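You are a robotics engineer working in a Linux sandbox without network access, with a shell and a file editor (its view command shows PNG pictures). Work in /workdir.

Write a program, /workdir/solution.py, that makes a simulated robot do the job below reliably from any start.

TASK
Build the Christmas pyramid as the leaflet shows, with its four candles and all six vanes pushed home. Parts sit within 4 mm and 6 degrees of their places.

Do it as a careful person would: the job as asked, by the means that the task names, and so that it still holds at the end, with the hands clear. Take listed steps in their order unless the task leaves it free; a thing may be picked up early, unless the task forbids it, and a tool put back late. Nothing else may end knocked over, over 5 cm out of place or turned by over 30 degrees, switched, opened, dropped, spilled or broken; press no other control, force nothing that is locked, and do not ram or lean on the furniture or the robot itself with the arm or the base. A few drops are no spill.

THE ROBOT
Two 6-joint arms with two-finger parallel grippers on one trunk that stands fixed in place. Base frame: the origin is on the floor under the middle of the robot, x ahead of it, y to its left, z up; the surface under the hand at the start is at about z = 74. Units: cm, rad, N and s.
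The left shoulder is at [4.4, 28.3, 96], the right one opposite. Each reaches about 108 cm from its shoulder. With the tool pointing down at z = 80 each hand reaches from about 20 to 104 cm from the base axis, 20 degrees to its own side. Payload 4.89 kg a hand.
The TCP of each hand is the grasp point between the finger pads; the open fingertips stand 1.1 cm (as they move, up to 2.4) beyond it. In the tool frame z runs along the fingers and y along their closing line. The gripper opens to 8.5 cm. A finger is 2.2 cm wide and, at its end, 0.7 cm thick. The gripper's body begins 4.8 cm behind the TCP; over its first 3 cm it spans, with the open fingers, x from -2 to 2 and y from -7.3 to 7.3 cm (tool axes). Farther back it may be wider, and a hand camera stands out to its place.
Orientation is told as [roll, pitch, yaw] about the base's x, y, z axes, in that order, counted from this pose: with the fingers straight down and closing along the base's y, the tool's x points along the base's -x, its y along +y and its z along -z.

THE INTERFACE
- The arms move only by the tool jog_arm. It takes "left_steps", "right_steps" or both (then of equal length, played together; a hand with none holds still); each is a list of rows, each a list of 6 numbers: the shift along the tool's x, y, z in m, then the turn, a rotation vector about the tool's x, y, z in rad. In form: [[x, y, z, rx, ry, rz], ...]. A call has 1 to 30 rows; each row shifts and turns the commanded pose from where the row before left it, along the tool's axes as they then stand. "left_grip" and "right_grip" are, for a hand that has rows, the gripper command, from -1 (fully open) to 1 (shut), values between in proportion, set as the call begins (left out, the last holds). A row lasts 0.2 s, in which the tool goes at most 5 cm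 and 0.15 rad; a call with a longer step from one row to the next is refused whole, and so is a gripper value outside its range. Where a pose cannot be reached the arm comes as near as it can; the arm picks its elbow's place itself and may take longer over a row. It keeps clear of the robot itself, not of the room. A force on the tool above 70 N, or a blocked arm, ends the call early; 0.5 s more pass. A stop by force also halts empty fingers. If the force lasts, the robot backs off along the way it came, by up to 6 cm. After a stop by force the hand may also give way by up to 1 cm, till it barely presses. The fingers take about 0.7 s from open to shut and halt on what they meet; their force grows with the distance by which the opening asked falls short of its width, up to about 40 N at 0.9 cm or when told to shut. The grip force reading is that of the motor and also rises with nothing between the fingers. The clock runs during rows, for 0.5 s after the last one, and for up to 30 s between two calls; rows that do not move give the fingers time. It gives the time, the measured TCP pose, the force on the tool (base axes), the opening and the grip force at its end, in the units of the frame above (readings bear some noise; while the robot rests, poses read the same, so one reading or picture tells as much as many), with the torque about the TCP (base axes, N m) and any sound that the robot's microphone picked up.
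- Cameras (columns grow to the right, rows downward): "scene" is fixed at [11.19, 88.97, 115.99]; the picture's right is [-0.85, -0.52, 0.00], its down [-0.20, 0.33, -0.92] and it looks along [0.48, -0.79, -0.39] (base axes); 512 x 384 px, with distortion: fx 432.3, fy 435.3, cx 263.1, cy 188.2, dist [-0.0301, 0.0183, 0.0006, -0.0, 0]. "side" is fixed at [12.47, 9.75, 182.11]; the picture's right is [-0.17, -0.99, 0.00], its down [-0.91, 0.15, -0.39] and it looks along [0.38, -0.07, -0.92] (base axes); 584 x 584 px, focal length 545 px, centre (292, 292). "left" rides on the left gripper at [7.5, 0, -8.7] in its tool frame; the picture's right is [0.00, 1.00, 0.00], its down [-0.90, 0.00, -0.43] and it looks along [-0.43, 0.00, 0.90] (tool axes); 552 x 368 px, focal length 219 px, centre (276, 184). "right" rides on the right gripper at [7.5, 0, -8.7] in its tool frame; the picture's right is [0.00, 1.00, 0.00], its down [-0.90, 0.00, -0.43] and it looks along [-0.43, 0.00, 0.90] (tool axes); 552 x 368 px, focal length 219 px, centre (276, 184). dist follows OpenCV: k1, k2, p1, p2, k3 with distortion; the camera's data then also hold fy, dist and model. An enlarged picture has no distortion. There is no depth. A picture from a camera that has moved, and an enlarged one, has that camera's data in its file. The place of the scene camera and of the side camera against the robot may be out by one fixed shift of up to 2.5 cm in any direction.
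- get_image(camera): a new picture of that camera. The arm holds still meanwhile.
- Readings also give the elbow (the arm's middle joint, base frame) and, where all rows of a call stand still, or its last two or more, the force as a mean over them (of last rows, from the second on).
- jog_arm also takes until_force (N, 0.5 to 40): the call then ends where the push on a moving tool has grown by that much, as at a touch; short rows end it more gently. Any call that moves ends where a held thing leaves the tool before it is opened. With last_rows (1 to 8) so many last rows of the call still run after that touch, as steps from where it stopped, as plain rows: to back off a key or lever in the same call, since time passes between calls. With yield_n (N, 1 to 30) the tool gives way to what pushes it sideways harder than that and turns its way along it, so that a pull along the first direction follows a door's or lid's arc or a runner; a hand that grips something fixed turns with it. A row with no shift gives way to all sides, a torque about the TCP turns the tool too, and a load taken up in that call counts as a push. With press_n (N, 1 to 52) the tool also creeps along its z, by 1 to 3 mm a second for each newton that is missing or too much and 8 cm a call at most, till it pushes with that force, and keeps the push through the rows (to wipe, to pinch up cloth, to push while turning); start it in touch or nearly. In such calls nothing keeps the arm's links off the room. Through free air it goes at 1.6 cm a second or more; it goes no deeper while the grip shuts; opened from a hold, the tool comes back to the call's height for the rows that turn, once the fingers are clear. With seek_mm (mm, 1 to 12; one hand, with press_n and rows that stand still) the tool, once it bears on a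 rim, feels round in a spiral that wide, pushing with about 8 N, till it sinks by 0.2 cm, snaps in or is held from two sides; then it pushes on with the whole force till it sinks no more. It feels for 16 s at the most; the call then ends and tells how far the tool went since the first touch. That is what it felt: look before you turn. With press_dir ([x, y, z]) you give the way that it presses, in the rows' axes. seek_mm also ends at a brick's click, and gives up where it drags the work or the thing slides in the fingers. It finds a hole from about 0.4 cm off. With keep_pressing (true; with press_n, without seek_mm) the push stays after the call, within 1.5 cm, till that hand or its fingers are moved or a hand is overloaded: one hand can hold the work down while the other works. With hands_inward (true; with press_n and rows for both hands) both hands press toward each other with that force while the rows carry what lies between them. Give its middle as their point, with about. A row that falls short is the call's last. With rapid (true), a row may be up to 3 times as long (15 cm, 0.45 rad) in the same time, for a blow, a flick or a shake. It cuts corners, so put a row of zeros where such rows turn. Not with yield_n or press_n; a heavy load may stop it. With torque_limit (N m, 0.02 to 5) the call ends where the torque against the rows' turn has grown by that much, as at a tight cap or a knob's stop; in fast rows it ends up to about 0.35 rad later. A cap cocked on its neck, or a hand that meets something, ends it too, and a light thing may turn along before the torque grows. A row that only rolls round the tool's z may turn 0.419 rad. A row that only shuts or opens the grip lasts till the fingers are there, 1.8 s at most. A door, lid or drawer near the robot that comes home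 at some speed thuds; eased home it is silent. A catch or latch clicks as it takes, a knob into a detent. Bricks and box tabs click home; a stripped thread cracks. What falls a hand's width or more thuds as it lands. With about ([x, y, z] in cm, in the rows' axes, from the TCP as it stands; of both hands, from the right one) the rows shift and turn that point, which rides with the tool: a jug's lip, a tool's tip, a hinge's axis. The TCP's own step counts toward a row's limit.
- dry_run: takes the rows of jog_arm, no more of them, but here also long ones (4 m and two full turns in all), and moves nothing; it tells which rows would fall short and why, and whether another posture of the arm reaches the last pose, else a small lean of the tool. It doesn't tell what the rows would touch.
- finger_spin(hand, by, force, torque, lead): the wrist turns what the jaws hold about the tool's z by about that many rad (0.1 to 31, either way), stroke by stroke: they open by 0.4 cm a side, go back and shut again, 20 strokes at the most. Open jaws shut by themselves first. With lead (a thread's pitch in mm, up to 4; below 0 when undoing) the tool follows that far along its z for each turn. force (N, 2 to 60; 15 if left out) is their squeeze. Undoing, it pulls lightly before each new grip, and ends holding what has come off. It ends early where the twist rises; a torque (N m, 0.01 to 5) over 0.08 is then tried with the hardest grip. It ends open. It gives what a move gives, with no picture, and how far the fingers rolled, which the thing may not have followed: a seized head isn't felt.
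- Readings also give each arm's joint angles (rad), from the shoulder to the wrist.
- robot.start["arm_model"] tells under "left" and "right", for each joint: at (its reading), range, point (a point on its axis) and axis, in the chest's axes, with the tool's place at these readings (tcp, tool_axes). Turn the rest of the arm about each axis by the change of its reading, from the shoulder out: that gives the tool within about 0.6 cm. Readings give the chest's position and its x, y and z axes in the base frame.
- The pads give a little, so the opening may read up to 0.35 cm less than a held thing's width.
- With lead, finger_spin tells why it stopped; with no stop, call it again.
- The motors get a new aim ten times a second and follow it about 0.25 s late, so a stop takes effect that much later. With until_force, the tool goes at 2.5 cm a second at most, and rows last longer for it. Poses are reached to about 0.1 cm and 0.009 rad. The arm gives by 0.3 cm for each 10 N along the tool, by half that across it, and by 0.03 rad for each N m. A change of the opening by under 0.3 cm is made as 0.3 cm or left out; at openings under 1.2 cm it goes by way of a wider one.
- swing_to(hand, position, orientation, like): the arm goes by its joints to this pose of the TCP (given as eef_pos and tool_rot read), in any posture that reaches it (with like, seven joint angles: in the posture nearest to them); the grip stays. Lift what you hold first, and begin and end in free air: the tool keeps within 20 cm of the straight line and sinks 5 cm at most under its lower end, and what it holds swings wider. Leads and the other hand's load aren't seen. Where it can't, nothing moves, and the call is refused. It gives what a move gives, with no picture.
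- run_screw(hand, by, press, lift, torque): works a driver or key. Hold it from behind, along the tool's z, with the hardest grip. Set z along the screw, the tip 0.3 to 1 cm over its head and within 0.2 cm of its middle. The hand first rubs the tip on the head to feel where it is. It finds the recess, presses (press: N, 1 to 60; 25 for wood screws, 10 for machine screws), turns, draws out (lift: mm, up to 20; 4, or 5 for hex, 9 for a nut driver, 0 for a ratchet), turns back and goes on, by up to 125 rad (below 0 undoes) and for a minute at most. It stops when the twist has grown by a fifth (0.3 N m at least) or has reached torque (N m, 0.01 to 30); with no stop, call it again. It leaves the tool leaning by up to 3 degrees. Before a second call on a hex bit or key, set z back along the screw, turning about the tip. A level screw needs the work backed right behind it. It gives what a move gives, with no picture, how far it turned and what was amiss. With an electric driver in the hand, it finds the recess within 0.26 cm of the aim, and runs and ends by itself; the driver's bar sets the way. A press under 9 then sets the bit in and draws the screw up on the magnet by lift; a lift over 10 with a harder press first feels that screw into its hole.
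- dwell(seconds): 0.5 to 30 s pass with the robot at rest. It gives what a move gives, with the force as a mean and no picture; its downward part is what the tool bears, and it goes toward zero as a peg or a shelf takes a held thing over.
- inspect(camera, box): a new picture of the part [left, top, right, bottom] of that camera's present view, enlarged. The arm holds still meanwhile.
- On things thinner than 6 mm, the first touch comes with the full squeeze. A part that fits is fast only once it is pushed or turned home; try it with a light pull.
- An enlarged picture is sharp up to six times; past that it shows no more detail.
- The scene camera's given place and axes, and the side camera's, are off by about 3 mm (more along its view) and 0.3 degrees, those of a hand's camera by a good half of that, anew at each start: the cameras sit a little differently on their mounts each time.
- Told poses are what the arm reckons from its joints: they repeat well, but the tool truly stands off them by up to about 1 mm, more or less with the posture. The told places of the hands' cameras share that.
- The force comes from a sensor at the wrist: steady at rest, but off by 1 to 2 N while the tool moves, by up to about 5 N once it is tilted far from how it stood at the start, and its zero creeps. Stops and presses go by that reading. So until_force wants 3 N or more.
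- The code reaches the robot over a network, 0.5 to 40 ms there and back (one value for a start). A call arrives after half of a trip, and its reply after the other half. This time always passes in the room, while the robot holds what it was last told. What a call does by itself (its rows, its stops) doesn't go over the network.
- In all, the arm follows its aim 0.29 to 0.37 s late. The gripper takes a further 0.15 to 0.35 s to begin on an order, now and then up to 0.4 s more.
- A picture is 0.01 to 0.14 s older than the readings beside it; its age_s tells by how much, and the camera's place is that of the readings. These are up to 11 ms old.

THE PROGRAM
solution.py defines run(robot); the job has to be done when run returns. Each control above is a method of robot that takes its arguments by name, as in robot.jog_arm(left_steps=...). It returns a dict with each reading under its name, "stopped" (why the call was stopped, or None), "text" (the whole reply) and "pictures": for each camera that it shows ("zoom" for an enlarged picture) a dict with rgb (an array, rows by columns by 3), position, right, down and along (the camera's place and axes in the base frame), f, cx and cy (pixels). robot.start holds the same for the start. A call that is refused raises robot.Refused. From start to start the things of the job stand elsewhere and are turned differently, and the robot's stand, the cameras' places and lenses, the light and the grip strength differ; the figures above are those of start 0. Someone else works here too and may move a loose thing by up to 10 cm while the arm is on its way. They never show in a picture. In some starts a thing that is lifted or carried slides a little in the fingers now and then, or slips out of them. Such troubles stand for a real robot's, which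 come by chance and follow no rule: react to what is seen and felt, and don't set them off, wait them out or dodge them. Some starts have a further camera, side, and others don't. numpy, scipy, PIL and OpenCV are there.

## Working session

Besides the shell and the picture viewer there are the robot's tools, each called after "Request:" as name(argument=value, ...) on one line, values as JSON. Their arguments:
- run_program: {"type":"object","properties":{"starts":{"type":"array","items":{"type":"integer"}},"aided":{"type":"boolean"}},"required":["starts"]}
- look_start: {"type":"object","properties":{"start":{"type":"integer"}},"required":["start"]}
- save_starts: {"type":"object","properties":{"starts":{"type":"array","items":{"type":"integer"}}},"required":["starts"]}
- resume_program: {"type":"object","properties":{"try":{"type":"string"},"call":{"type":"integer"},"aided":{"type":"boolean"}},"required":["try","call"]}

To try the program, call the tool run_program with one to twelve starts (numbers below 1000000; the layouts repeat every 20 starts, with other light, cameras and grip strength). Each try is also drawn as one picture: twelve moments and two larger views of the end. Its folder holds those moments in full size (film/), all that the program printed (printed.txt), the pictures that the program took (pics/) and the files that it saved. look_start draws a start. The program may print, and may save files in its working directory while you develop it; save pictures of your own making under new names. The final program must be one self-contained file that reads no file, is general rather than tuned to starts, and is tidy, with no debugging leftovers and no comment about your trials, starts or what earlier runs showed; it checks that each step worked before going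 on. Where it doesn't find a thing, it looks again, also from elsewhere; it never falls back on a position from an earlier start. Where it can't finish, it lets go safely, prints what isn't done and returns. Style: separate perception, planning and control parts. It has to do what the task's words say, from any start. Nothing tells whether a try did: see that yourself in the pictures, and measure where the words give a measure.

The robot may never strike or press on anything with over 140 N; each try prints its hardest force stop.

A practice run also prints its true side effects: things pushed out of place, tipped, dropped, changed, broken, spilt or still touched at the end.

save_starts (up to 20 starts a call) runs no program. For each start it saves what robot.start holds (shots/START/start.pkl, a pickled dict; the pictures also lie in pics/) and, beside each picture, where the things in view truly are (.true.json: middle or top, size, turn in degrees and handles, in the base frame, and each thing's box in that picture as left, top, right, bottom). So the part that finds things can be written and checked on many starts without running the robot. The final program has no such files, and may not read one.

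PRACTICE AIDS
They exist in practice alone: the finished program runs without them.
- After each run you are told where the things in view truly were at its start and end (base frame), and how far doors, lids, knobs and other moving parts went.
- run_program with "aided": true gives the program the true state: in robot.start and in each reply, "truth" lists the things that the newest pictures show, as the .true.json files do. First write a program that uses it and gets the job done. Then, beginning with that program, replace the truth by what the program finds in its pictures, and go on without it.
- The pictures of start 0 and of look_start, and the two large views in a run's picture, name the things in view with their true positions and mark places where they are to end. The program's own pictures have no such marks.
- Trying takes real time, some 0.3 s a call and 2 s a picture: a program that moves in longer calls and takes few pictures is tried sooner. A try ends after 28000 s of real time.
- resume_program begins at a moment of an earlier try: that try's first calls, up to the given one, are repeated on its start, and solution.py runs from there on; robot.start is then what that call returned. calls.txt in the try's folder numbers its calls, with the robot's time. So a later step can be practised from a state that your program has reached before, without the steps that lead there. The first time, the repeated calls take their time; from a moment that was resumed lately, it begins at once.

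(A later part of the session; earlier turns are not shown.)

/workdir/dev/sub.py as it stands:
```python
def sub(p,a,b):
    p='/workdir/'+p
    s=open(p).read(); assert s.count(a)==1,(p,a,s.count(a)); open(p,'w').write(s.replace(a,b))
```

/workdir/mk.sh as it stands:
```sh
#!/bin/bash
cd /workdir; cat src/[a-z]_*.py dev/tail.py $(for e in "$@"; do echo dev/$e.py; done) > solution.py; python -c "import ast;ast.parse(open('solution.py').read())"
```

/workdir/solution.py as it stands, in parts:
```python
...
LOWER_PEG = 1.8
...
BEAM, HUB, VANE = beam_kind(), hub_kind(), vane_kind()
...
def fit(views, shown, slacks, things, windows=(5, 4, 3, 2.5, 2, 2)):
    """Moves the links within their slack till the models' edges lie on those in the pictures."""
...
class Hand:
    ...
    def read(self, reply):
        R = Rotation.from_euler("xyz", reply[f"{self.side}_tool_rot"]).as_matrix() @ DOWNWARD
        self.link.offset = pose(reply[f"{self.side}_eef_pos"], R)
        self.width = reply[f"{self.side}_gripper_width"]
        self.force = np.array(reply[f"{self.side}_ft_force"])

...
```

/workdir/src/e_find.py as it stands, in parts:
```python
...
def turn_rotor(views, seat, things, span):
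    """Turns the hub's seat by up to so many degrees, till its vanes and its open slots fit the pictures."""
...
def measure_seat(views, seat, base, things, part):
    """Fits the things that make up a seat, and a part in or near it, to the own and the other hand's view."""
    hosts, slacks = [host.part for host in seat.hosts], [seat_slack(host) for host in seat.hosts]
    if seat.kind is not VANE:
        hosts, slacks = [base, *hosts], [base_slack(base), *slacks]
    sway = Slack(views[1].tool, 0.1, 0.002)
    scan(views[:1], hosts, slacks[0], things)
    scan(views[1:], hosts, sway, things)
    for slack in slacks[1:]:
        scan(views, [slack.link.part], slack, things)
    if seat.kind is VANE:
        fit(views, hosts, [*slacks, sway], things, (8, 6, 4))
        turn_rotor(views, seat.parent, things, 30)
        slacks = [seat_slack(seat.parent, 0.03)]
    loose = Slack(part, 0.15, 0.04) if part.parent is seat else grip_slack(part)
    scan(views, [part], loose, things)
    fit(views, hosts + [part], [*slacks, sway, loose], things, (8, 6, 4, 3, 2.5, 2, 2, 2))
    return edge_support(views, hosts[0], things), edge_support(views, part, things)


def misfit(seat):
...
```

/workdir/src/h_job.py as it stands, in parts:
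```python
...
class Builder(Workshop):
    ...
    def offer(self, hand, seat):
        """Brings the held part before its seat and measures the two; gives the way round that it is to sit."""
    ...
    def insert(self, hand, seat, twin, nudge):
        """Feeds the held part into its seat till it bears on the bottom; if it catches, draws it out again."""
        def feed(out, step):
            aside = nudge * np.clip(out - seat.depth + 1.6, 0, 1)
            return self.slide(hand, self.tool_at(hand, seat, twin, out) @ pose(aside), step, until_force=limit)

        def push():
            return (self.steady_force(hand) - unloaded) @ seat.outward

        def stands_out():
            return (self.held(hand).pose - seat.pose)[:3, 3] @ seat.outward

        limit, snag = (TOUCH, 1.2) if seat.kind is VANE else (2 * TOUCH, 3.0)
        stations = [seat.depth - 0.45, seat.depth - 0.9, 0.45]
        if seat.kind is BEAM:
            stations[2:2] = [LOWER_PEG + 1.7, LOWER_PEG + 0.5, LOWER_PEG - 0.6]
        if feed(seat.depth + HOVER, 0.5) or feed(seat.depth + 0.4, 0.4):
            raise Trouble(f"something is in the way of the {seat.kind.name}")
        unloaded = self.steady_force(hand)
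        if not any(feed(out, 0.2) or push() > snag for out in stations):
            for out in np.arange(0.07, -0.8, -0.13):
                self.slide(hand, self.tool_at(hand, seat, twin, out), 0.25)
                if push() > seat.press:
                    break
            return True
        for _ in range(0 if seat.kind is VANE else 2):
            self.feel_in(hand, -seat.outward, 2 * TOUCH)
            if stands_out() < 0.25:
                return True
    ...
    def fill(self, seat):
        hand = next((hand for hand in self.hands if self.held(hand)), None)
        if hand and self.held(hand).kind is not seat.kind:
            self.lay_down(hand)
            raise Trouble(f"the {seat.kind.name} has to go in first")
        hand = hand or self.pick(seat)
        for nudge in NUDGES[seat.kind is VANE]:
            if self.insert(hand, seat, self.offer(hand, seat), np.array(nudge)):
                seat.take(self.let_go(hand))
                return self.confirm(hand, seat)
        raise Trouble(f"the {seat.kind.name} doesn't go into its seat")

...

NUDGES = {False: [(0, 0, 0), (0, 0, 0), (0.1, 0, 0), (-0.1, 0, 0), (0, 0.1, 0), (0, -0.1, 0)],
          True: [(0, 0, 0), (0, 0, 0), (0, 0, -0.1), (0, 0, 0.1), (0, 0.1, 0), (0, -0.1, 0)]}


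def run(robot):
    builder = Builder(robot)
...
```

```bash
cd /workdir; cat src/f_plan.py; 
```

```text
# ======================================================================================
# Planning
# ======================================================================================

DOWNWARD = np.diag([-1.0, 1.0, -1.0])     # the tool's axes when its angles read zero
TIGHTEST_ELBOW = 2.77                     # beyond this the arm meets itself


class Arm:
    """Inverse kinematics of one arm, elbow up; a right arm is worked out as its mirror image."""

    def __init__(self, model, chest):
        self.mirror = np.array([1, np.sign(model["point"][0][1]), 1])
        points = (np.array(model["point"]) + chest) * self.mirror
        across = unit(np.array(model["axis"][1]) * self.mirror) * self.mirror[1]
        self.foot = points[0]
        self.sideways = (points - self.foot) @ across
        flat = points - np.outer(self.sideways, across)
        self.upper, self.fore = np.linalg.norm(flat[3] - flat[1]), np.linalg.norm(flat[4] - flat[3])
        tcp, along = (np.array(model["tcp"]) + chest) * self.mirror, np.array(model["tool_axes"][2]) * self.mirror
        self.hand = (tcp - points[5]) @ along
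        self.wrist = np.linalg.norm(tcp - self.hand * along - points[5])
        self.limits = np.delete(np.array(model["range"]), 2, axis=0)
        self.limits[2, 1] = min(self.limits[2, 1], TIGHTEST_ELBOW)

    def _wrist(self, place, z):
        """In the mirrored room: the wrist's centre, the arm's plane and the wrist's middle axis."""
        centre = (place - self.hand * z) * self.mirror
        away = centre - self.foot
        swing = heading(away) - np.arcsin(np.clip(self.sideways[5] / np.hypot(*away[:2]), -1, 1))
        across = level(swing + np.pi / 2)
        return centre, swing, across, np.cross(z * self.mirror, across)

    def roll(self, T):
        """The last joint's angle."""
        axis, x = self._wrist(T[:3, 3], T[:3, 2])[3], T[:3, 0] * self.mirror
        return np.arctan2(np.cross(axis, x) @ (T[:3, 2] * self.mirror), -axis @ x)

    def rolled(self, T, angle):
        """The pose turned about its z axis till the last joint has that angle."""
        return T @ spin(Z, (self.roll(T) - angle) * self.mirror[1])

    def solve(self, T):
        """How far the joints keep from their limits, and balls (x, y, z, r) that hold the arm; None if out of reach."""
        centre, swing, across, axis = self._wrist(T[:3, 3], T[:3, 2])
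        if np.hypot(*(centre - self.foot)[:2]) < abs(self.sideways[5]) + 3 or np.linalg.norm(axis) < 0.4:
            return None
        out, knuckle = level(swing), centre - self.wrist * unit(axis)
        ahead, up = (knuckle - self.foot) @ out, knuckle[2] - self.foot[2]
        cosine = (ahead ** 2 + up ** 2 - self.upper ** 2 - self.fore ** 2) / (2 * self.upper * self.fore)
        if abs(cosine) > 0.985:
            return None
        elbow = np.arccos(cosine)
        lean = np.arctan2(ahead, up) - np.arctan2(self.fore * np.sin(elbow), self.upper + self.fore * cosine)
        bend = lean + elbow + wrap(np.pi / 2 - np.arctan2(axis @ out, axis[2]))
        joints = np.array([-swing, lean, elbow, bend, np.pi / 2, self.roll(T)])
        margin = np.minimum(joints - self.limits[:, 0], self.limits[:, 1] - joints).min()
        if margin < 0.04:
            return None
        top = self.foot + self.upper * (np.sin(lean) * out + np.cos(lean) * Z)
        corners = np.array([self.foot + self.sideways[1] * across, top + self.sideways[1] * across,
                            top + self.sideways[4] * across, knuckle + (self.sideways[4] - self.sideways[5]) * across,
                            knuckle, centre])
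        balls = [(*(a + share * (b - a)), radius)
                 for a, b, radius, count in zip(corners, corners[1:], (6.0, 6.5, 5.0, 5.5, 5.5), (7, 2, 8, 2, 2))
                 for share in np.arange(1, count + 1) / count]
        return margin, np.array([(*corners[0], 7.0), *balls]) * (*self.mirror, 1)


TRUNK = np.array([(0, y, 96, 9.0) for y in range(-36, 37, 6)] + [(0, 0, z, 9.0) for z in (66, 74, 82, 90)])
ROOMY = 4.0     # clearances are not told apart beyond this


class Space:
    """The room as one hand, with what it holds, has to keep clear of it."""

    def __init__(self, room, hand, ignore=(), other_pose=None, berth=1.5):
        self.hand, self.other, self.berth = hand, room.other(hand), berth
        self.other_pose = self.other.pose if other_pose is None else other_pose
        riding = [thing for thing in room.things if hand.link in thing.chain()]
        standing = [thing for thing in room.things if thing not in riding and thing not in ignore]
        body = gripper_kind(self.other.opening).shape
        grown = [carry(self.other_pose, body.points + gap * body.normals) for gap in (0, berth)]
        self.points = np.vstack(grown + [thing.points for thing in standing])
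        self.points = self.points[self.points[:, 2] > TABLE_TOP + 0.3]
        self.tree = cKDTree(self.points)
        self.balls = np.vstack([TRUNK, *(self.other.arm.solve(self.other_pose) or ())[1:]])
        self.load = np.vstack([np.zeros((0, 3))] + [carry(inverse(hand.pose), thing.points) for thing in riding])
        self.load = self.load[thinned(self.load, 0.7)]

    def gripper_clearance(self, T, width):
        corners = np.array([corner for low, high in gripper_boxes(width) for corner in itertools.product(*zip(low, high))])
        lowest = np.min(corners[:, ::2] @ T[2, :3:2] - np.abs(corners[:, 1] * T[2, 1]))
        near = self.points[self.tree.query_ball_point(carry(T, (2, 0, -9)), 18)]
        return min(gap_to_hand(near, T, width).min(initial=ROOMY), T[2, 3] + lowest - TABLE_TOP)

    def arm_clearance(self, T):
        """Negative where the pose is out of reach."""
        solved = self.hand.arm.solve(T)
        if solved is None:
            return -ROOMY
        moving, bodies = solved[1][4:], np.vstack([self.balls, solved[1][:9]])
        gaps = [self.tree.query(moving[:, :3], distance_upper_bound=12)[0] - moving[:, 3],
                moving[:, 2] - moving[:, 3] - TABLE_TOP,
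                cdist(moving[:, :3], self.balls[:, :3]) - moving[:, 3:] - self.balls[:, 3],
                gap_to_hand(bodies[:, :3], T, OPEN) - bodies[:, 3]]
        return min(gap.min() for gap in gaps)

    def load_clearance(self, T):
        points = carry(T, self.load)
        gaps = [self.tree.query(points, distance_upper_bound=ROOMY + 0.5)[0] - 0.5, points[:, 2] - TABLE_TOP,
                gap_to_hand(points, self.other_pose, self.other.opening) - self.berth,
                cdist(points, self.balls[:, :3]) - self.balls[:, 3] - 1.5]
        return min(gap.min(initial=ROOMY) for gap in gaps)

    def clearance(self, T, width, laden=True):
        """The least gap round the hand; the arm counts as 1.5 cm bigger."""
        arm = self.arm_clearance(T) - 1.5
        if arm < 0:
            return arm
        return min(arm, self.gripper_clearance(T, width), self.load_clearance(T) if laden else ROOMY)


def box_distances(points, boxes):
    """The distance of each point of the tool frame from each of the hand's boxes, negative inside."""
    points = np.column_stack([points[:, 0], np.abs(points[:, 1]), points[:, 2]])[:, None]
    beyond = np.maximum(boxes[:, 0] - points, points - boxes[:, 1])
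    return np.linalg.norm(np.maximum(beyond, 0), axis=2) + np.minimum(beyond.max(axis=2), 0)


def gap_to_hand(points, T, width):
    return box_distances(carry(inverse(T), points), gripper_boxes(width)).min(axis=1)


def stretch(arm, A, B, step):
    """Poses from A to B, easing in and out, with the last joint turning evenly between its limits."""
    start, end = arm.roll(A), arm.roll(B)
    tilt = turn_vector(shortest_turn(A[:3, 2], B[:3, 2]))
    distance, angle = apart(A, B)
    direct = angle < 0.5 and abs(end - start) < 2.5

    def at(share):
        if direct:
            return between(A, B, share)
        T = pose(A[:3, 3] + share * (B[:3, 3] - A[:3, 3]), turn(share * tilt) @ A[:3, :3])
        return arm.rolled(T, start + share * (end - start))

    fine = np.linspace(0, 1, 2 if direct else 13)
    gaps = np.array([apart(a, b) for a, b in itertools.pairwise(map(at, fine))])
    effort = np.r_[0, np.cumsum(np.maximum(gaps[:, 0] / step, gaps[:, 1] / min(0.125, 0.035 * step)) + 1e-6)]
    count = int(np.ceil(effort[-1] + (1 if effort[-1] > 1 else 0)))
    pace = np.minimum(1, np.minimum(np.arange(1, count + 1), np.arange(count, 0, -1)) / 2)
    return [at(share) for share in np.interp(np.cumsum(pace) / pace.sum() * effort[-1], effort, fine)]


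def waypoints(hand, end):
    """Poses by which a hand may leave a pose, or come to it."""
    outward = unit((hand.home[:3, 3] - end[:3, 3]) * (1, 1, 0))
    backed = [end, end @ pose((0, 0, -9)), shifted(end, 9 * outward), shifted(end, 12 * hand.arm.mirror[1] * Y)]
    found = backed[1:] + [shifted(T, rise * Z) for T in backed for rise in (8, 18)]
    found += [shifted(end, rise * Z) for rise in (4, 13, 26, 36)]
    upright = pose(end[:3, 3] * (1, 1, 0) + hand.home[2, 3] * Z, DOWNWARD)
    return found + [hand.arm.rolled(T, hand.arm.roll(end)) for T in (upright, hand.home)]


def route(space, goal, width, step):
    """A free path of the hand to a pose; None if there is none.

    The path has to gain room as it gets away from its ends. It is the shortest one through
    the ends' waypoints, whose legs are only checked once they are wanted.
    """
    hand = space.hand
    ends = [(T[:3, 3], space.clearance(T, width)) for T in (hand.pose, goal)]
    if ends[1][1] < 0:
        return None

    def roomy(T, margin):
        needs = [margin]
        for place, gap in ends:
            away = np.linalg.norm(T[:3, 3] - place)
            needs.append(min(0.6 * max(gap, 0.1), gap - 0.2 + 0.2 * away) + 0.04 * margin * max(0, away - 4))
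        return space.clearance(T, width) >= min(needs)

    for margin in (2.4, 1.0):
        nodes = [hand.pose, goal] + [T for end in (hand.pose, goal) for T in waypoints(hand, end) if roomy(T, margin)]
        places, rolls = np.array([T[:3, 3] for T in nodes]), np.array([hand.arm.roll(T) for T in nodes])
        costs = np.hypot(np.linalg.norm(places[:, None] - places, axis=2), 20 * (rolls[:, None] - rolls)) + 6
        free = set()
        while len(free) < 60:
            before = dijkstra(costs, indices=0, return_predecessors=True)[1]
            chain = [1]
            while before[chain[0]] >= 0:
                chain.insert(0, before[chain[0]])
            if len(chain) == 1:
                break
            for i, j in itertools.pairwise(chain):
                if (i, j) not in free:
                    poses = stretch(hand.arm, nodes[i], nodes[j], 1.8)
                    if not all(roomy(T, margin) for first in (4, 0, 2, 6, 1, 3, 5, 7) for T in poses[first::8]):
                        costs[i, j] = costs[j, i] = np.inf
                        break
                    free.add((i, j))
            else:
                return [T for i, j in itertools.pairwise(chain) for T in stretch(hand.arm, nodes[i], nodes[j], step)]
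    return None


OUTLOOKS = [(26, 65), (26, 48), (26, 32), (32, 48), (32, 32), (32, 18), (39, 35)]    # distance, degrees of elevation


def vantage(room, hand, spots, avoid=()):
    """Poses of the hand, best first, from which its camera sees the spots from a new side."""
    space, other = Space(room, hand), room.other(hand)
    target = spots.mean(axis=0)
    blockers = room.things + [Thing(gripper_kind(other.opening), other.pose)]
    poses = [hand.pose]
    for (distance, elevation), azimuth in itertools.product(OUTLOOKS, np.arange(0, 2 * np.pi, deg(20))):
        along = np.cos(deg(elevation)) * level(azimuth) - np.sin(deg(elevation)) * Z
        camera = frame_from(target - distance * along, along, np.cross(along, level(azimuth + np.pi / 2)))
        poses.append(camera @ inverse(hand.mount.offset))
    ranked = []
    for T in poses:
        camera = T @ hand.mount.offset
        eye, local = camera[:3, 3], carry(inverse(camera), target)
        if angle_between(local, Z) > deg(14) or local[2] > 40 or space.clearance(T, OPEN) < 2.0:
            continue
        hidden = np.any([thing.hides(eye, spots) for thing in blockers], axis=0)
        fresh = min([np.linalg.norm(np.cross(unit(target - eye), unit(target - seen))) for seen in avoid], default=1)
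        travel = apart(hand.pose, T)[0] / 200 + abs(hand.arm.roll(T) - hand.arm.roll(hand.pose)) / 25
        cost = hidden.mean() + 1.5 * max(0, 0.85 - fresh) + max(local[2], 26) / 60
        ranked.append((cost + travel + 0.1 * (T is not poses[0]), T))
    return [T for _, T in sorted(ranked, key=lambda item: item[0])]


class Grasp:
    """A way to hold a part: the tool's pose in the part's frame."""

    def __init__(self, kind, tool, width, cost=0.0):
        self.tool, self.width, self.cost = tool, width, cost
        self.opening = width + 1.8
        self.points = carry(inverse(tool), kind.shape.points)
        within = self.points[(np.abs(self.points[:, 0]) < 2) & (np.abs(self.points[:, 1]) < 3)]
        self.standoff = fingertip(self.opening) - within[:, 2].min(initial=2.0) + 1.5

    def fits(self):
        """Whether the part keeps clear of the hand but for the pads."""
        gaps = box_distances(self.points, gripper_boxes(self.width)).min(axis=0)
        return gaps[:4].min() > -0.06 and gaps[4:].min() > 0.3


@functools.lru_cache(maxsize=None)
def grasps(kind):
    """The ways to hold a kind of part, best first, its symmetry aside."""
    leans, depths = (0, 15, -15, 30, -30, 45, -45, 60, -60), (0.6, 1.5, 2.0, 2.4)
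    spots = {   # where, how wide, how the tool may lean and how far the TCP may stay back
        TURNTABLE: [((0, 0, 14.6), 0.6, leans, depths), ((0, 0, 9.2), 1.56, (60, -60, 75, -75), (1.5,))],
        PILLAR: [((0, 0, 8.6), 2.06, leans, depths)],
        CANDLE: [((0, 0, 5.5), 1.37, leans, depths)],
        BEAM: [((x, 0, z), 2.8, some, (2.1, 2.4)) for x in (0, 3, -3)
               for z, some in ((0, leans[:3]), (0.2, leans[3:5]), (0.4, leans[5:7]))],
        HUB: [((0, 0, 4.3), 1.49, leans, (1.6, 2.0, 2.4))],
        VANE: [((1.35, 0, 0), 1.2, (0,), (2.0, 2.4))]}[kind]
    found = [Grasp(kind, pose(place, DOWNWARD) @ spin(Z, side) @ spin(Y, deg(lean)) @ pose((0, 0, -depth)), width,
                   0.3 * rank + deg(abs(lean)) + 0.1 * depth + (0.6 if kind is VANE and not side else 0))
             for rank, (place, width, leans, depths) in enumerate(spots) for lean in leans for depth in depths
             for side in ((0, np.pi) if kind is VANE else (0,))]
    return sorted((grasp for grasp in found if grasp.fits()), key=lambda grasp: grasp.cost)


def likenesses(kind):
    """The moves that leave a part alike to the fingers and to its seat."""
    return turns(Z, 24) if kind.round or kind is HUB else kind.twins


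def best_pose(space, frames, grasp, width, approach):
    """Of the part's frames, the one at which the hand has most room and ease, after its cost."""
    hand, best = space.hand, (np.inf, None)
    for frame in frames:
        T = frame @ grasp.tool
        lean = angle_between(T[:3, 2], -Z)
        solved = lean < deg(66) and hand.arm.solve(T)
        if not solved:
            continue
        cost = lean ** 2 + 0.05 * abs(hand.arm.roll(T)) + 2 * max(0, 0.3 - solved[0])
        if cost >= best[0]:
            continue
        gap = min(space.clearance(T @ pose((0, 0, -share * grasp.standoff)), width, laden=False) for share in (0, 0.5, 1))
        if gap > 0.06:
            gap = min(gap, *(space.clearance(shifted(T, share * approach), width, laden=False) for share in (0.5, 1)))
        cost += 0.5 * max(0, 1 - gap / 1.5) + max(0, 1 - gap / 0.3)
        if gap > 0.06 and cost < best[0]:
            best = (cost, frame)
    return best


HOVER = 1.3     # the gap between a part and its seat while they are measured


def best_end(space, seat, grasp):
    """The best of the ways round in which a held part can sit in its seat, after its cost."""
    frames = [seat.pose @ twin for twin in likenesses(seat.kind)]
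    return best_pose(space, frames, grasp, grasp.width + 1.2, (seat.depth + HOVER) * seat.outward)


def way_out(part, seat):
    """The move that frees a part from a hole that it may stand in."""
    axis = part.pose[:3, :3] @ seat.way
    axis *= np.sign(axis[2])
    racked = axis[2] > np.sin(deg(8)) and part.pose[2, 3] > TABLE_TOP + 2 if part.kind is VANE else axis[2] > 0.98
    return (axis if racked else Z) * max(3.3, seat.depth + 0.8)


def choose(room, parts, seat, park):
    """The hand, part, grasp and part's frame by which the seat is filled most easily, with the other hand parked."""
    best, ends = (np.inf,), {}
    pairs = [(np.linalg.norm(part.middle - hand.home[:3, 3]) / 40, hand, part) for hand in room.hands for part in parts]
    for distance, hand, part in sorted(pairs, key=lambda pair: pair[0]):
        space = Space(room, hand, [part], room.other(hand).parks[park])
        start = frame_from(part.pose[:3, 3], part.pose[:3, 2], np.cross(Z, part.pose[:3, 2] + 1e-3 * X))
        cramped = space.tree.query(part.points + way_out(part, seat))[0].min() < 0.7
        distance += 2.0 * cramped
        frames = [(start if part.kind.round or part.kind is HUB else part.pose) @ twin for twin in likenesses(part.kind)]
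        for grasp in grasps(part.kind):
            if distance + grasp.cost >= best[0]:
                break
            cost, frame = best_pose(space, frames, grasp, grasp.opening, way_out(part, seat))
            if distance + grasp.cost + cost < best[0]:
                if (hand, grasp) not in ends:
                    ends[hand, grasp] = best_end(space, seat, grasp)[0]
                cost += distance + grasp.cost + ends[hand, grasp]
                if cost < best[0]:
                    best = (cost, hand, part, grasp, frame)
    return best[1:]


def resting_poses(room, hand, area):
    """Poses of a hand at which what it holds touches a free spot of the table, as upright as can be."""
    part, space = room.held(hand), Space(room, hand, other_pose=room.other(hand).home)
    spots = [np.array([x, y, TABLE_TOP]) for x in range(26, 80, 4) for y in range(-48, 60, 4)]
    spots = [spot for spot in spots if area.find_simplex(spot[:2]) >= 0]
    room_at = np.minimum(space.tree.query(spots)[0] - part.kind.radius, 7)
    spots = [spots[k] for k in np.argsort(np.linalg.norm(spots - hand.pose[:3, 3], axis=1) / 15 - room_at)[:12]]
    up = max((part.pose[:3, :3] @ twin[:3, :3] @ part.kind.rests[0] for twin in part.kind.twins), key=lambda v: v[2])
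    for share, spot, twin in itertools.product((1, 0.8, 0.6, 0), spots, turns(Z, 8)):
        T = twin @ pose(R=turn(share * turn_vector(shortest_turn(up, Z))) @ hand.pose[:3, :3])
        points = carry(T @ part.offset, part.kind.shape.points)
        T = shifted(T, spot - (*points[:, :2].mean(axis=0), points[:, 2].min()))
        if (angle_between(T[:3, 2], -Z) < deg(62) and space.clearance(T, part.grasp.opening, laden=False) > 0.1
                and space.clearance(shifted(T, 3 * Z), hand.opening) > 1.5):
            yield T
```

```bash
cd /workdir; cat src/g_control.py; cat dev/tail.py dev/full.py dev/sum.sh dev/t.py
```

```text
# ======================================================================================
# Control: the arms, the grippers and the cameras
# ======================================================================================

class Trouble(Exception):
    """A step did not work out."""


PARKS = [(42, 33, 113), (66, 48, 115), (44, 56, 120)]     # where the left hand is out of the way


class Hand:
    def __init__(self, side, start):
        self.side, self.link = side, Link(np.eye(4))
        self.arm = Arm(start["arm_model"][side], np.array(start["chest position"]))
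        self.parks = [pose(place * self.arm.mirror, DOWNWARD) for place in PARKS]
        self.home = self.parks[0]
        self.read(start)
        self.aim = self.pose    # the commanded pose; the joints follow it in small steps
        picture = start["pictures"][side]
        camera = frame_from(picture["position"], picture["along"], picture["down"])
        self.mount = Link(inverse(self.pose) @ camera)
        self.lens = View(picture, self.pose, self.mount, [])

    def read(self, reply):
        R = Rotation.from_euler("xyz", reply[f"{self.side}_tool_rot"]).as_matrix() @ DOWNWARD
        self.link.offset = pose(reply[f"{self.side}_eef_pos"], R)
        self.width = reply[f"{self.side}_gripper_width"]
        self.force = np.array(reply[f"{self.side}_ft_force"])

    @property
    def pose(self):
        return self.link.offset

    @property
    def opening(self):
        return round(min(max(self.width, 0.0), OPEN), 1)


EMPTY_STEP, LADEN_STEP = 4.6, 3.2     # cm in a row of 0.2 s
LONGEST_SLIDE = 16.0


class Room:
    """The robot, and what is known of the things before it."""

    def __init__(self, robot):
        self.robot, self.things = robot, []
        self.hands = [Hand(side, robot.start) for side in ("left", "right")]

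    def other(self, hand):
        return self.hands[hand is self.hands[0]]

    def held(self, hand):
        return next((thing for thing in self.things if thing.parent is hand.link), None)

    def loads(self):
        return [self.held(hand) for hand in self.hands if self.held(hand)]

    def call(self, control, **arguments):
        try:
            reply = getattr(self.robot, control)(**arguments)
        except self.robot.Refused as refusal:
            raise Trouble(f"the robot refused a call ({refusal})") from refusal
        if "left_eef_pos" in reply:
            for hand in self.hands:
                hand.read(reply)
        return reply

    def play(self, paths, widths=None, **options):
        """Runs each hand through its poses; gives the reason if the robot stopped early."""
        length = max(map(len, paths.values()))
        rows = {}
        for hand, path in paths.items():
            poses = [hand.aim, *path]
            steps = [inverse(a) @ b for a, b in itertools.pairwise(poses + poses[-1:] * (length - len(path)))]
            rows[hand] = [np.r_[step[:3, 3] / 100, turn_vector(step[:3, :3])].round(7).tolist() for step in steps]
        options.update({f"{hand.side}_grip": float(np.clip(1 - 2 * width / OPEN, -1, 1))
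                        for hand, width in (widths or {}).items()})
        for first in range(0, length, 30):
            steps = {f"{hand.side}_steps": rows[hand][first:first + 30] for hand in paths}
            stopped = self.call("jog_arm", **steps, **options)["stopped"]
            if stopped:
                break
        for hand, path in paths.items():
            shift, twist = apart(path[-1], hand.pose)
            astray = stopped or twist > 0.04 or shift > 0.3 + 0.04 * np.linalg.norm(hand.force)
            hand.aim = hand.pose if astray else between(path[-1], hand.pose, 0.2)
        return stopped

    def grip(self, hand, width):
        self.play({hand: [hand.aim]}, {hand: width})

    def steady_force(self, hand):
        self.call("dwell", seconds=0.6)
        return hand.force

    def check_hold(self, hand):
        part = self.held(hand)
        if part and hand.width < max(0.3, part.grasp.width - 0.8):
            self.things.remove(part)
            raise Trouble(f"the {part.kind.name} slipped out of the fingers")

    def slide(self, hand, goal, step=1.0, **options):
        """Moves a hand a short way straight to a pose and rests it there; gives the reason if it stopped early."""
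        if apart(hand.pose, goal)[0] > LONGEST_SLIDE:
            raise Trouble(f"the {hand.side} hand is not where it should be")
        stopped = self.play({hand: stretch(hand.arm, hand.aim, goal, step) + [goal] * 3}, **options)
        self.check_hold(hand)
        return stopped

    def feel_in(self, hand, way, force):
        """Pushes a held part along that way, feeling round for its hole."""
        self.play({hand: [hand.aim] * 5}, press_n=force, seek_mm=2.5, press_dir=(way @ hand.pose[:3, :3]).tolist())
        hand.aim = hand.pose
        self.check_hold(hand)

    def try_travel(self, hand, goal, width=None, **options):
        """Takes a hand to a pose through free air; tells whether there is a way."""
        if apart(hand.pose, goal)[0] < 0.2 and apart(hand.pose, goal)[1] < 0.02 and not width:
            return True
        step = 0.5 if options else LADEN_STEP if self.held(hand) else EMPTY_STEP
        path = route(Space(self, hand), goal, max(hand.opening, width or 0), step)
        if path is None:
            return False
        stopped = self.play({hand: path + [goal]}, width and {hand: width}, **options)
        self.check_hold(hand)
        if not stopped and 0.3 < apart(hand.pose, goal)[0] < 3.0:
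            stopped = self.slide(hand, goal)
        if stopped or apart(hand.pose, goal)[0] > 1.0:
            raise Trouble(f"the {hand.side} hand was held up on its way")
        return True

    def park(self, hand, spot):
        """Moves a hand to a parking spot; tells whether that has changed anything."""
        return apart(hand.pose, spot)[0] > 2 and self.try_travel(hand, spot)

    def travel(self, hand, goals, width=None, **options):
        """Takes a hand to the first of some poses that it can get to, parking the hands to make way if need be."""
        def reaches(goal):
            return self.try_travel(hand, goal, width, **options)

        other = self.other(hand)
        for goal in goals:
            if reaches(goal) or (self.park(other, other.home) and reaches(goal)):
                return goal
        for spots in zip(hand.parks, other.parks):
            for mover in (other, hand, other):
                if self.park(mover, spots[mover is other]):
                    for goal in filter(reaches, goals):
                        return goal
        raise Trouble(f"the {hand.side} hand finds no free way")

    def picture(self, hand, box, past_loads=False):
        """Part of a hand camera's view; where it is to show what lies past the held things, they count as hands."""
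        picture = self.call("inspect", camera=hand.side, box=[int(edge) for edge in box])["pictures"]["zoom"]
        hands = [Thing(gripper_kind(each.opening), each.pose) for each in self.hands]
        loads = [Thing(load.kind, load.pose) for load in self.loads() if past_loads]
        return View(picture, hand.pose, hand.mount, hands + loads)

    def look(self, hand, points, margin=1.0, past_loads=False):
        """A picture by a hand's camera, enlarged to those points and a margin round them."""
        lens = hand.lens
        lens.tool.offset = hand.pose
        pixels = np.clip(lens.project(points), 0, lens.size)
        low, high = pixels.min(axis=0), pixels.max(axis=0)
        share = np.clip(np.max((high - low + 2 * margin * lens.scale(points.mean(axis=0))) / lens.size), 1 / 6, 1)
        size = np.ceil(share * lens.size[1] / 2) * np.array([3, 2])
        corner = np.clip(np.rint((low + high - size) / 2), 0, lens.size - size)
        return self.picture(hand, [*corner, *(corner + size)], past_loads)


# ---------------------------------------------------------------- development only
import pickle, time, os
from PIL import Image
np.set_printoptions(precision=3, suppress=True, linewidth=170)
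DEV = dict(calls=0, n=0, t0=time.time(), sim=0)
_call = Room.call
def _dcall(self, control, **a):
    r = _call(self, control, **a); DEV['calls'] += 1; DEV['sim'] = r.get('time', DEV['sim']); DEV['last'] = r
    if r.get('stopped') and 'as much as was asked' not in r['stopped']: log('  [stop]', r['stopped'][:200])
    t = r.get('text', '')
    for line in t.split('\n'):
        if 'sound' in line.lower() or 'heard' in line.lower(): log('  [snd]', line[:200])
    return r
Room.call = _dcall
_play = Room.play
def _dplay(self, paths, *a, **k):
    r = _play(self, paths, *a, **k)
    for h, p in paths.items():
        if not r and apart(p[-1], h.pose)[0] > .5 and 'press_n' not in k and np.linalg.norm(h.force) < 6: log('  [short]', h.side, P(inverse(p[-1]) @ h.pose), DEV['last']['text'].replace('\n', ' | ')[:900])
    return r
Room.play = _dplay
def log(*a):
    with open('log.txt', 'a') as f: print(f"[{DEV['calls']} {DEV['sim']:.0f}s]", *a, file=f)
def eul(T): return np.degrees(Rotation.from_matrix(T[:3, :3]).as_euler('xyz'))
def P(T): return f'{T[:3,3]} {eul(T).round(1)}'
def overlay(v, things, occ):
    im = v.rgb.copy()
    for t in things:
        o = Outline(v, t, occ, 4)
        if len(o):
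            for (x, y), oo in zip(o.in_picture()[1], o.outer): cv2.circle(im, (int(round(x)), int(round(y))), 0, (0, 255, 0) if oo else (0, 255, 255), -1)
    return im
def snap(tag, views, things, occ):
    DEV['n'] += 1
    ims = [overlay(v, things, occ) for v in views]
    if len(ims) > 2: ims = [np.vstack(ims[k:k + 2]) if len(ims[k:k + 2]) == 2 else np.vstack([ims[k], 0 * ims[k]]) for k in range(0, len(ims), 2)]
    Image.fromarray(np.hstack(ims)).save(f"o{DEV['calls']:04d}_{tag}.jpg", quality=90)
KINDS = {k.name: k for k in (BASE, TURNTABLE, PILLAR, CANDLE, BEAM, HUB, VANE, CANDLE_RACK, VANE_RACK, LEAFLET)}
class _Pk(pickle.Pickler):
    def persistent_id(s, o):
        if isinstance(o, Kind) and o.name in KINDS: return ('kind', o.name)
        if isinstance(o, type) and globals().get(o.__name__) is o and o.__module__ == Kind.__module__: return ('cls', o.__name__)
        if o is DEV.get('robot', 0): return ('robot', '')
class _Up(pickle.Unpickler):
    def persistent_load(s, p): return KINDS[p[1]] if p[0] == 'kind' else globals()[p[1]] if p[0] == 'cls' else DEV.get('robot')
def _vstate(v): return {k: x for k, x in v.__dict__.items() if k not in ('edge_distance', 'lab', 'chances')}
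def _vset(v, d):
    v.__dict__.update(d); v.chances = None
    v.lab = cv2.GaussianBlur(cv2.cvtColor(v.rgb.astype(np.float32) / 255, cv2.COLOR_RGB2Lab), (0, 0), 0.8)
View.__getstate__ = _vstate; View.__setstate__ = _vset
def dump(name, o):
    with open(name, 'wb') as f: _Pk(f).dump(o)
def undump(name):
    with open(name, 'rb') as f: return _Up(f).load()
def checkpoint(b, tag):
    dump(f'ck_{tag}.pkl', (b, DEV['calls'])); log('checkpoint', tag)
def restore(robot, path):
    DEV['robot'] = robot
    b, DEV['calls'] = undump(path)
    for h in b.hands:
        h.read(robot.start)
        if not hasattr(h,'aim'): h.aim=h.pose
    return b
def probe(b, hand, way, total, step=.15, limit=25):
    A = hand.aim; f0 = hand.force.copy(); p0 = hand.pose[:3, 3].copy(); out = []
    for k in range(int(total / step)):
        b.play({hand: [shifted(A, way * step * (k + 1))]}); hand.aim = shifted(A, way * step * (k + 1))
        f = hand.force - f0; d = hand.pose[:3, 3] - p0
        out.append(f'{d@way:.2f}:{-f@way:.1f}/{np.linalg.norm(f-(f@way)*way):.1f}')
        if np.linalg.norm(f) > limit: break
    log('probe', ' '.join(out)); return A
_try = Room.try_travel
def _dtry(self, hand, goal, *a, **k):
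    r = _try(self, hand, goal, *a, **k)
    if not r: DEV['noway'] = DEV.get('noway', 0) + 1; DEV['nw'] = (hand.side, P(hand.pose), '->', P(goal))
    return r
Room.try_travel = _dtry
_route = route
def route(*a):
    t = time.process_time(); r = _route(*a); t = time.process_time() - t
    if t > 2: log('  [slow route]', round(t, 1), r and len(r))
    return r
def guarded(f):
    import traceback
    def run(robot):
        try: f(robot)
        except Exception as e:
            print('EXC', repr(e)); log('EXC', repr(e), [(x.name, x.lineno) for x in traceback.extract_tb(e.__traceback__)][1:])
    return run
def wrap_(owner, name, after=None, before=None):
    f = getattr(owner, name) if owner else globals()[name]
    def g(*a, **k):
        c = before(*a, **k) if before else None
        r = f(*a, **k)
        if after: after(r, c, *a, **k)
        return r
    setattr(owner, name, g) if owner else globals().__setitem__(name, g)
def r2(x): return round(float(x), 2)
def D(T): return f'{T[:3,3].round(2)} {np.degrees(turn_vector(T[:3,:3])).round(1)}'
def _rec(r, c, b, views):
    log('stock', len(views), 'complete' if r else 'INCOMPLETE', ' '.join(f'{t.kind.name}:{t.middle.round(1)}/{r2(support(views, t, b.things))}' for t in b.things if t.parent is None))
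    snap('survey', views, b.things, b.things); dump(f"k{DEV['calls']:04d}.pkl", (views, b.things))
wrap_(Workshop, 'recognise', _rec)
def _ch(r, c, b, parts, seat, park):
    if r: log('CHOOSE', seat.kind.name, r[0].side, r[1].middle.round(1), 'grasp', P(r[2].tool), 'cpu', r2(time.process_time() - c))
wrap_(None, 'choose', _ch, lambda *a: time.process_time())
def _bf(r, c, views, t, things, slacks):
    if len(slacks) > 1:
        log('  fit', t.kind.name, len(views), r2(r), D(inverse(c) @ t.offset))
        if r < .7 or len(views) > 1: snap('fit_' + t.kind.name, views, [t], things)
        if r < .7: dump(f"f{DEV['calls']:04d}.pkl", (views, things, t, c))
wrap_(None, 'best_fit', _bf, lambda views, t, *a: t.offset)
def _ms(r, c, views, seat, base, things, part):
    log('  meas', part.kind.name, 'sup', r2(r[0]), r2(r[1]), 'seat', D(inverse(c[0]) @ seat.pose), 'part', D(inverse(c[1]) @ part.offset), 'SEATED' if part.parent is seat else '')
    snap('meas_' + part.kind.name, views, [part] + ([h.part for h in seat.hosts] or [base]), things); dump(f"s{DEV['calls']:04d}.pkl", (views, things, seat, part, c))
wrap_(None, 'measure_seat', _ms, lambda views, seat, base, things, part: (seat.pose, part.offset))
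def _sl(r, c, b, hand, goal, *a, **k):
    if DEV.get('ins') and b.held(hand):
        seat, tr = DEV['ins']; o = (b.held(hand).pose[:3, 3] - seat.pose[:3, 3]) @ seat.outward
        e = (inverse(seat.pose) @ b.held(hand).pose)[:3, 3]; e = e[1:] if seat.kind is VANE else e[:2]
        tr.append(f' {o:.2f}' + (f'({e[0]:.2f},{e[1]:.2f})' if len(tr) in (1, 3) else '') + ('!' if r else ''))
wrap_(Room, 'slide', _sl)
def _sf(r, c, b, hand):
    if DEV.get('ins'):
        seat, tr = DEV['ins']; f = hand.force @ seat.outward; DEV.setdefault('f0', f); tr.append(f":{f - DEV['f0']:.1f}")
    if DEV.get('do'): DEV['do'][1].append(round(float((DEV['do'][0] - hand.force)[2]), 1))
wrap_(Room, 'steady_force', _sf)
def _fi(r, c, b, hand, way, force):
    log('  [seek]', ((hand.pose - c)[:3, 3]).round(2), [l for l in DEV['last']['text'].split('\n') if ':' not in l[:26] or 'stop' in l][:3], DEV['last'].get('stopped'))
wrap_(Room, 'feel_in', _fi, lambda b, hand, *a: hand.pose)
def _in0(b, hand, seat, *a): DEV['ins'] = (seat, []); DEV.pop('f0', 0)
def _in1(r, c, b, hand, seat, twin, nudge):
    log('  insert', seat.kind.name, 'OK' if r else 'CAUGHT', nudge, ''.join(DEV.pop('ins')[1][1:]))
wrap_(Builder, 'insert', _in1, _in0)
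def _do0(b, hand, way, unl): DEV['do'] = (unl, [])
def _do1(r, c, b, hand, way, unl): (lambda l: l and log('  drawn', l))(DEV.pop('do')[1])
wrap_(Builder, 'draw_out', _do1, _do0)
wrap_(Workshop, 'look_closer', lambda r, c, b, t: log('  closer', t.kind.name, t.middle.round(1), len(r)))
wrap_(Builder, 'lay_down', None, lambda *a: log('LAY DOWN'))
_fill = Builder.fill
def _dfill(b, seat):
    checkpoint(b, f"{DEV['calls']:04d}")
    try: _fill(b, seat)
    except Trouble as t:
        DEV.pop('ins', 0); DEV.pop('do', 0); log('TROUBLE', t, DEV.get('nw') if 'way' in str(t) or 'place' in str(t) else ''); raise
Builder.fill = _dfill
def checkpoint(b, tag): dump(f'ck_{tag}.pkl', (b, DEV['calls']))
_run = run
@guarded
def run(robot):
    DEV['robot'] = robot
    if 'RESUME' in globals():
        b = restore(robot, RESUME); Builder.get_ready = lambda s: None; B = Builder; globals()['Builder'] = lambda r: b
        _Pk.persistent_id = (lambda f: lambda s, o: ('cls', 'Builder') if o is B else f(s, o))(_Pk.persistent_id)
    _run(robot); log('END', 'cpu', r2(time.process_time()), 'real', r2(time.time() - DEV['t0']))
#!/bin/bash
# short summary of a run's logs
cd /workdir; for d in runs/$1_*; do echo "== $d: $(grep -c 'insert.*OK' $d/log.txt) ok, $(grep -c CAUGHT $d/log.txt) caught; $(tail -1 $d/log.txt | cut -c1-200)"; grep -h "TROUBLE\|\[stop\|short\|closer\|seek\|LAY\|slow\|snd" $d/log.txt | cut -c1-${2:-150} | head -${3:-14}; done
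import glob,pickle,json,time,sys,os
for _f in sorted(glob.glob('/workdir/src/[a-z]_*.py')): exec(compile(open(_f).read(),_f,'exec'))
from PIL import Image
np.set_printoptions(precision=3,suppress=True,linewidth=170)
def draw(v,things,sc=1,occ=None,sp=3):
    im=cv2.resize(v.rgb,None,fx=sc,fy=sc,interpolation=cv2.INTER_CUBIC)
    for t in things:
        o=Outline(v,t,things if occ is None else occ,sp)
        if not len(o): continue
        for (x,y),oo in zip((o.in_picture()[1]+.5)*sc-.5,o.outer): cv2.circle(im,(int(round(x)),int(round(y))),0 if sc<2 else 1,(0,255,0) if oo else (0,255,255),-1)
    return im
def mont(ims,cols,out='/workdir/tmp/a.png'):
    w=max(i.shape[1] for i in ims);h=max(i.shape[0] for i in ims)
    M=np.zeros((h*((len(ims)+cols-1)//cols),w*cols,3),np.uint8)
    for k,i in enumerate(ims): M[(k//cols)*h:(k//cols)*h+i.shape[0],(k%cols)*w:(k%cols)*w+i.shape[1]]=i
    Image.fromarray(M).save(out)
def oldviews(run,*ids):
    out=[];mounts={}
    for i in ids:
        d=pickle.load(open(glob.glob(f'/workdir/runs/{run}*/v{i:03d}_*.pkl')[0],'rb'))
        T=pose(*d['pose']); R=np.c_[d['right'],d['down'],d['along']]; u,_,vt=np.linalg.svd(R)
        m=mounts.setdefault(d['hand'],Link(inverse(T)@pose(d['position'],u@vt)))
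        v=View(d,T,m,[Thing(gripper_kind(round(d['width'],1)),T)]); v.d=d; out.append(v)
    return out
KN={'pyramid base':BASE,'pyramid turntable':TURNTABLE,'turned pillar':PILLAR,'thin candle':CANDLE,'cross beam':BEAM,'rotor hub':HUB,'rotor vane':VANE}
def truth(s):
    th={}
    for f in glob.glob(f'/workdir/shots/{s%20}/pics/*.true.json'):
        for t in json.load(open(f))['things']: th[(t['name'],tuple(t['centre']))]=t
    return [t for t in th.values() if t['name'] in KN]
def eul(T): return np.degrees(Rotation.from_matrix(T[:3,:3]).as_euler('xyz'))
exec(compile(open('/workdir/dev/tail.py').read(),'tail','exec'))
```

```bash
cd /workdir; grep -h "insert vane" runs/024*/log.txt runs/025*/log.txt | cut -c1-170 | sed 's/^\[[^]]*\]   insert vane//' | head -70
```

```text
 CAUGHT [0 0 0]  2.41(-0.04,-0.03):0.0 1.57(0.02,0.04):2.1 3.27
 OK [0 0 0]  2.41(0.06,0.04):0.0 1.54(-0.01,-0.03):0.7 1.13:0.3 0.48:0.2 0.04:0.4 -0.01:0.2 -0.20:1.7
 CAUGHT [0 0 0]  2.42(0.08,-0.02):0.0 1.64(-0.04,0.03):-0.1 1.26! 3.27
 OK [0 0 0]  2.41(-0.06,-0.02):0.0 1.51(-0.03,0.01):0.5 1.10:0.3 0.48:0.6 0.02:-0.4 -0.06:-0.4 -0.16:-0.1 -0.34:1.6
 OK [0 0 0]  2.40(-0.04,0.04):0.0 1.60(-0.03,0.06):-0.1 1.11:0.2 0.50:-0.0 0.13:-0.4 -0.01:-0.4 -0.14:0.4 -0.30:1.2
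 OK [0 0 0]  2.38(0.02,0.01):0.0 1.56(-0.00,0.03):0.6 1.09:-0.1 0.44:-0.4 0.08:-0.4 -0.05:-0.8 -0.12:0.4 -0.25:0.7 -0.45:2.3
 OK [0 0 0]  2.38(-0.01,-0.03):0.0 1.58(-0.00,0.04):-0.8 1.10:-0.9 0.43:-1.0 0.09:0.3 -0.05:-0.5 -0.13:-0.3 -0.29:1.5
 OK [0 0 0]  2.36(-0.05,0.00):0.0 1.52(-0.08,-0.05):0.3 1.07:0.2 0.50:0.4 0.06:-0.4 -0.03:-0.3 -0.17:1.1
 CAUGHT [0 0 0]  2.37(0.00,-0.02):0.0 1.55(0.07,0.05):1.7 3.28
 OK [0 0 0]  2.43(0.02,0.00):0.0 1.60(-0.00,-0.04):-0.3 1.13:-0.1 0.49:0.9 0.06:-0.5 -0.04:0.5 -0.17:1.4
 CAUGHT [0 0 0]  2.42(-0.05,-0.00):0.0 1.58(-0.02,-0.00):1.1 1.17:1.2 3.16
 OK [0 0 0]  2.45(-0.06,-0.01):0.0 1.57(0.01,0.01):-0.6 1.13:0.3 0.45:-0.8 0.09:0.4 -0.08:0.3 -0.19:0.8 -0.26:1.5
 CAUGHT [0 0 0]  2.41(0.03,-0.04):0.0 1.54(0.02,0.04):2.2 3.29
 OK [0 0 0]  2.35(0.00,0.02):0.0 1.50(0.03,0.02):-0.8 1.10:-1.2 0.44:-0.8 0.08:1.1
 CAUGHT [0 0 0]  2.41(0.02,-0.02):0.0 1.56(-0.02,0.02):0.9 1.37! 3.27
 CAUGHT [0 0 0]  2.39(-0.04,-0.02):0.0 1.60(-0.01,-0.03):1.1 1.19:3.0 3.14
 OK [ 0.   0.  -0.1]  2.37(-0.06,0.06):0.0 1.53(-0.05,0.07):0.7 1.09:0.3 0.46:0.2 0.09:0.8 -0.01:1.6
 OK [0 0 0]  2.42(0.04,0.00):0.0 1.54(0.01,-0.02):-0.1 1.08:-0.3 0.40:-0.1 0.04:0.2 -0.02:0.6 -0.17:0.6 -0.26:2.8
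 CAUGHT [0 0 0]  2.39(-0.03,-0.03):0.0 1.58(-0.01,0.03):-0.5 1.36! 3.27
 CAUGHT [0 0 0]  2.42(0.02,-0.06):0.0 1.54(0.00,0.03)! 3.28
 OK [ 0.   0.  -0.1]  2.39(-0.03,0.17):0.0 1.51(0.00,0.14):0.3 1.13:0.3 0.48:0.4 0.10:-0.2 -0.11:1.3
 OK [0 0 0]  2.44(0.01,0.01):0.0 1.51(-0.01,0.08):0.1 1.15:-0.1 0.46:-0.1 0.09:-0.3 -0.05:-0.4 -0.15:0.9 -0.26:1.6
 CAUGHT [0 0 0]  2.46(-0.01,-0.01):0.0 1.61(-0.02,0.09):0.5 1.33! 3.28
 OK [0 0 0]  2.40(-0.04,-0.02):0.0 1.59(-0.03,0.04):0.3 1.13:0.5 0.51:0.6 0.10:-0.0 -0.04:0.2 -0.15:0.2 -0.28:1.6
 OK [0 0 0]  2.48(0.09,0.04):0.0 1.64(0.05,0.03):-0.7 1.20:-0.6 0.48:-0.3 0.12:-0.4 -0.02:-0.5 -0.17:-0.8 -0.31:-0.3 -0.40:0.5 -0.50:2.2
 CAUGHT [0 0 0]  2.44(-0.05,0.04):0.0 1.61(-0.02,-0.01):0.4 1.31! 3.29
 CAUGHT [0 0 0]  2.44(0.06,-0.03):0.0 1.60(0.05,-0.02):1.9 3.32
 OK [ 0.   0.  -0.1]  2.41(0.03,0.04):0.0 1.55(0.06,0.10):-0.0 1.08:0.0 0.44:0.2 0.08:-0.1 -0.01:0.3 -0.16:0.9 -0.33:1.2
 CAUGHT [0 0 0]  2.48(0.00,0.01):0.0 1.59(0.02,0.05):1.7 3.30
 CAUGHT [0 0 0]  2.45(-0.02,-0.01):0.0 1.55(0.01,0.01):-0.1 1.12:-0.4 0.67! 3.32
 CAUGHT [ 0.   0.  -0.1]  2.37(-0.00,0.10):0.0 1.55(0.06,0.12):-0.2 1.14:-0.2 0.51:1.6 3.26
 CAUGHT [0.  0.  0.1]  2.41(0.05,-0.07):0.0 1.73(0.01,0.01)! 3.32
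 CAUGHT [0.  0.1 0. ]  2.47(-0.08,0.01):0.0 1.66(-0.13,0.05):1.9 3.20
 CAUGHT [ 0.  -0.1  0. ]  2.40(0.10,-0.09):0.0 1.57(0.14,0.12):1.7 3.26
 OK [0 0 0]  2.40(0.01,-0.04):0.0 1.54(-0.05,0.01):0.0 1.07:0.8 0.45:1.0 0.05:0.6 -0.06:1.0 -0.15:1.9
 OK [0 0 0]  2.45(0.01,-0.05):0.0 1.58(-0.01,0.00):-0.1 1.07:-0.2 0.46:0.0 0.04:-0.1 -0.05:0.9 -0.16:0.9 -0.25:1.2
```

```bash
cd /workdir; cat > tmp/e1.py <<'EOF'
exec(open('dev/sub.py').read())
sub('src/e_find.py', """    fit(views, hosts + [part], [*slacks, sway, loose], things, (8, 6, 4, 3, 2.5, 2, 2, 2))
""", """    fit(views, hosts + [part], [*slacks, sway, loose], things, (8, 6, 4, 3, 2.5, 2, 2, 2))
    if seat.kind is HUB and part is seat.part:
        turn_rotor(views, seat, things, 30)
""")
sub('src/h_job.py', """        stations = [seat.depth - 0.45, seat.depth - 0.9, 0.45]
        if seat.kind is BEAM:
            stations[2:2] = [LOWER_PEG + 1.7, LOWER_PEG + 0.5, LOWER_PEG - 0.6]
""", """        stations = [seat.depth - 0.45, seat.depth - 0.9]
        if seat.kind is BEAM:
            stations += [LOWER_PEG + 1.7, LOWER_PEG + 0.5, LOWER_PEG - 0.6]
""")
sub('src/h_job.py', """        if not any(feed(out, 0.2) or push() > snag for out in stations):
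""", """        if not any(feed(out, 0.2) or push() > snag for out in stations) and not feed(0.45, 0.2):
""")
sub('src/h_job.py', """NUDGES = {False: [(0, 0, 0), (0, 0, 0), (0.1, 0, 0), (-0.1, 0, 0), (0, 0.1, 0), (0, -0.1, 0)],
          True: [(0, 0, 0), (0, 0, 0), (0, 0, -0.1), (0, 0, 0.1), (0, 0.1, 0), (0, -0.1, 0)]}


""", "")
sub('src/h_job.py', """        for nudge in NUDGES[seat.kind is VANE]:
            if self.insert(hand, seat, self.offer(hand, seat), np.array(nudge)):
""", """        across = -Z if seat.kind is VANE else X     # in the tool's frame
        for nudge in 0.1 * np.array([0 * Y, 0 * Y, across, -across, Y, -Y]):
            if self.insert(hand, seat, self.offer(hand, seat), nudge):
""")
EOF
python tmp/e1.py; ./mk.sh full; python -m pyflakes solution.py 2>/dev/null | head; awk 'length>120{print FILENAME": "FNR}' src/*
```

```text
src/c_parts.py: 267
src/d_fit.py: 176
src/d_fit.py: 181
src/d_fit.py: 182
src/e_find.py: 139
src/f_plan.py: 94
src/f_plan.py: 289
src/f_plan.py: 324
src/h_job.py: 167
```

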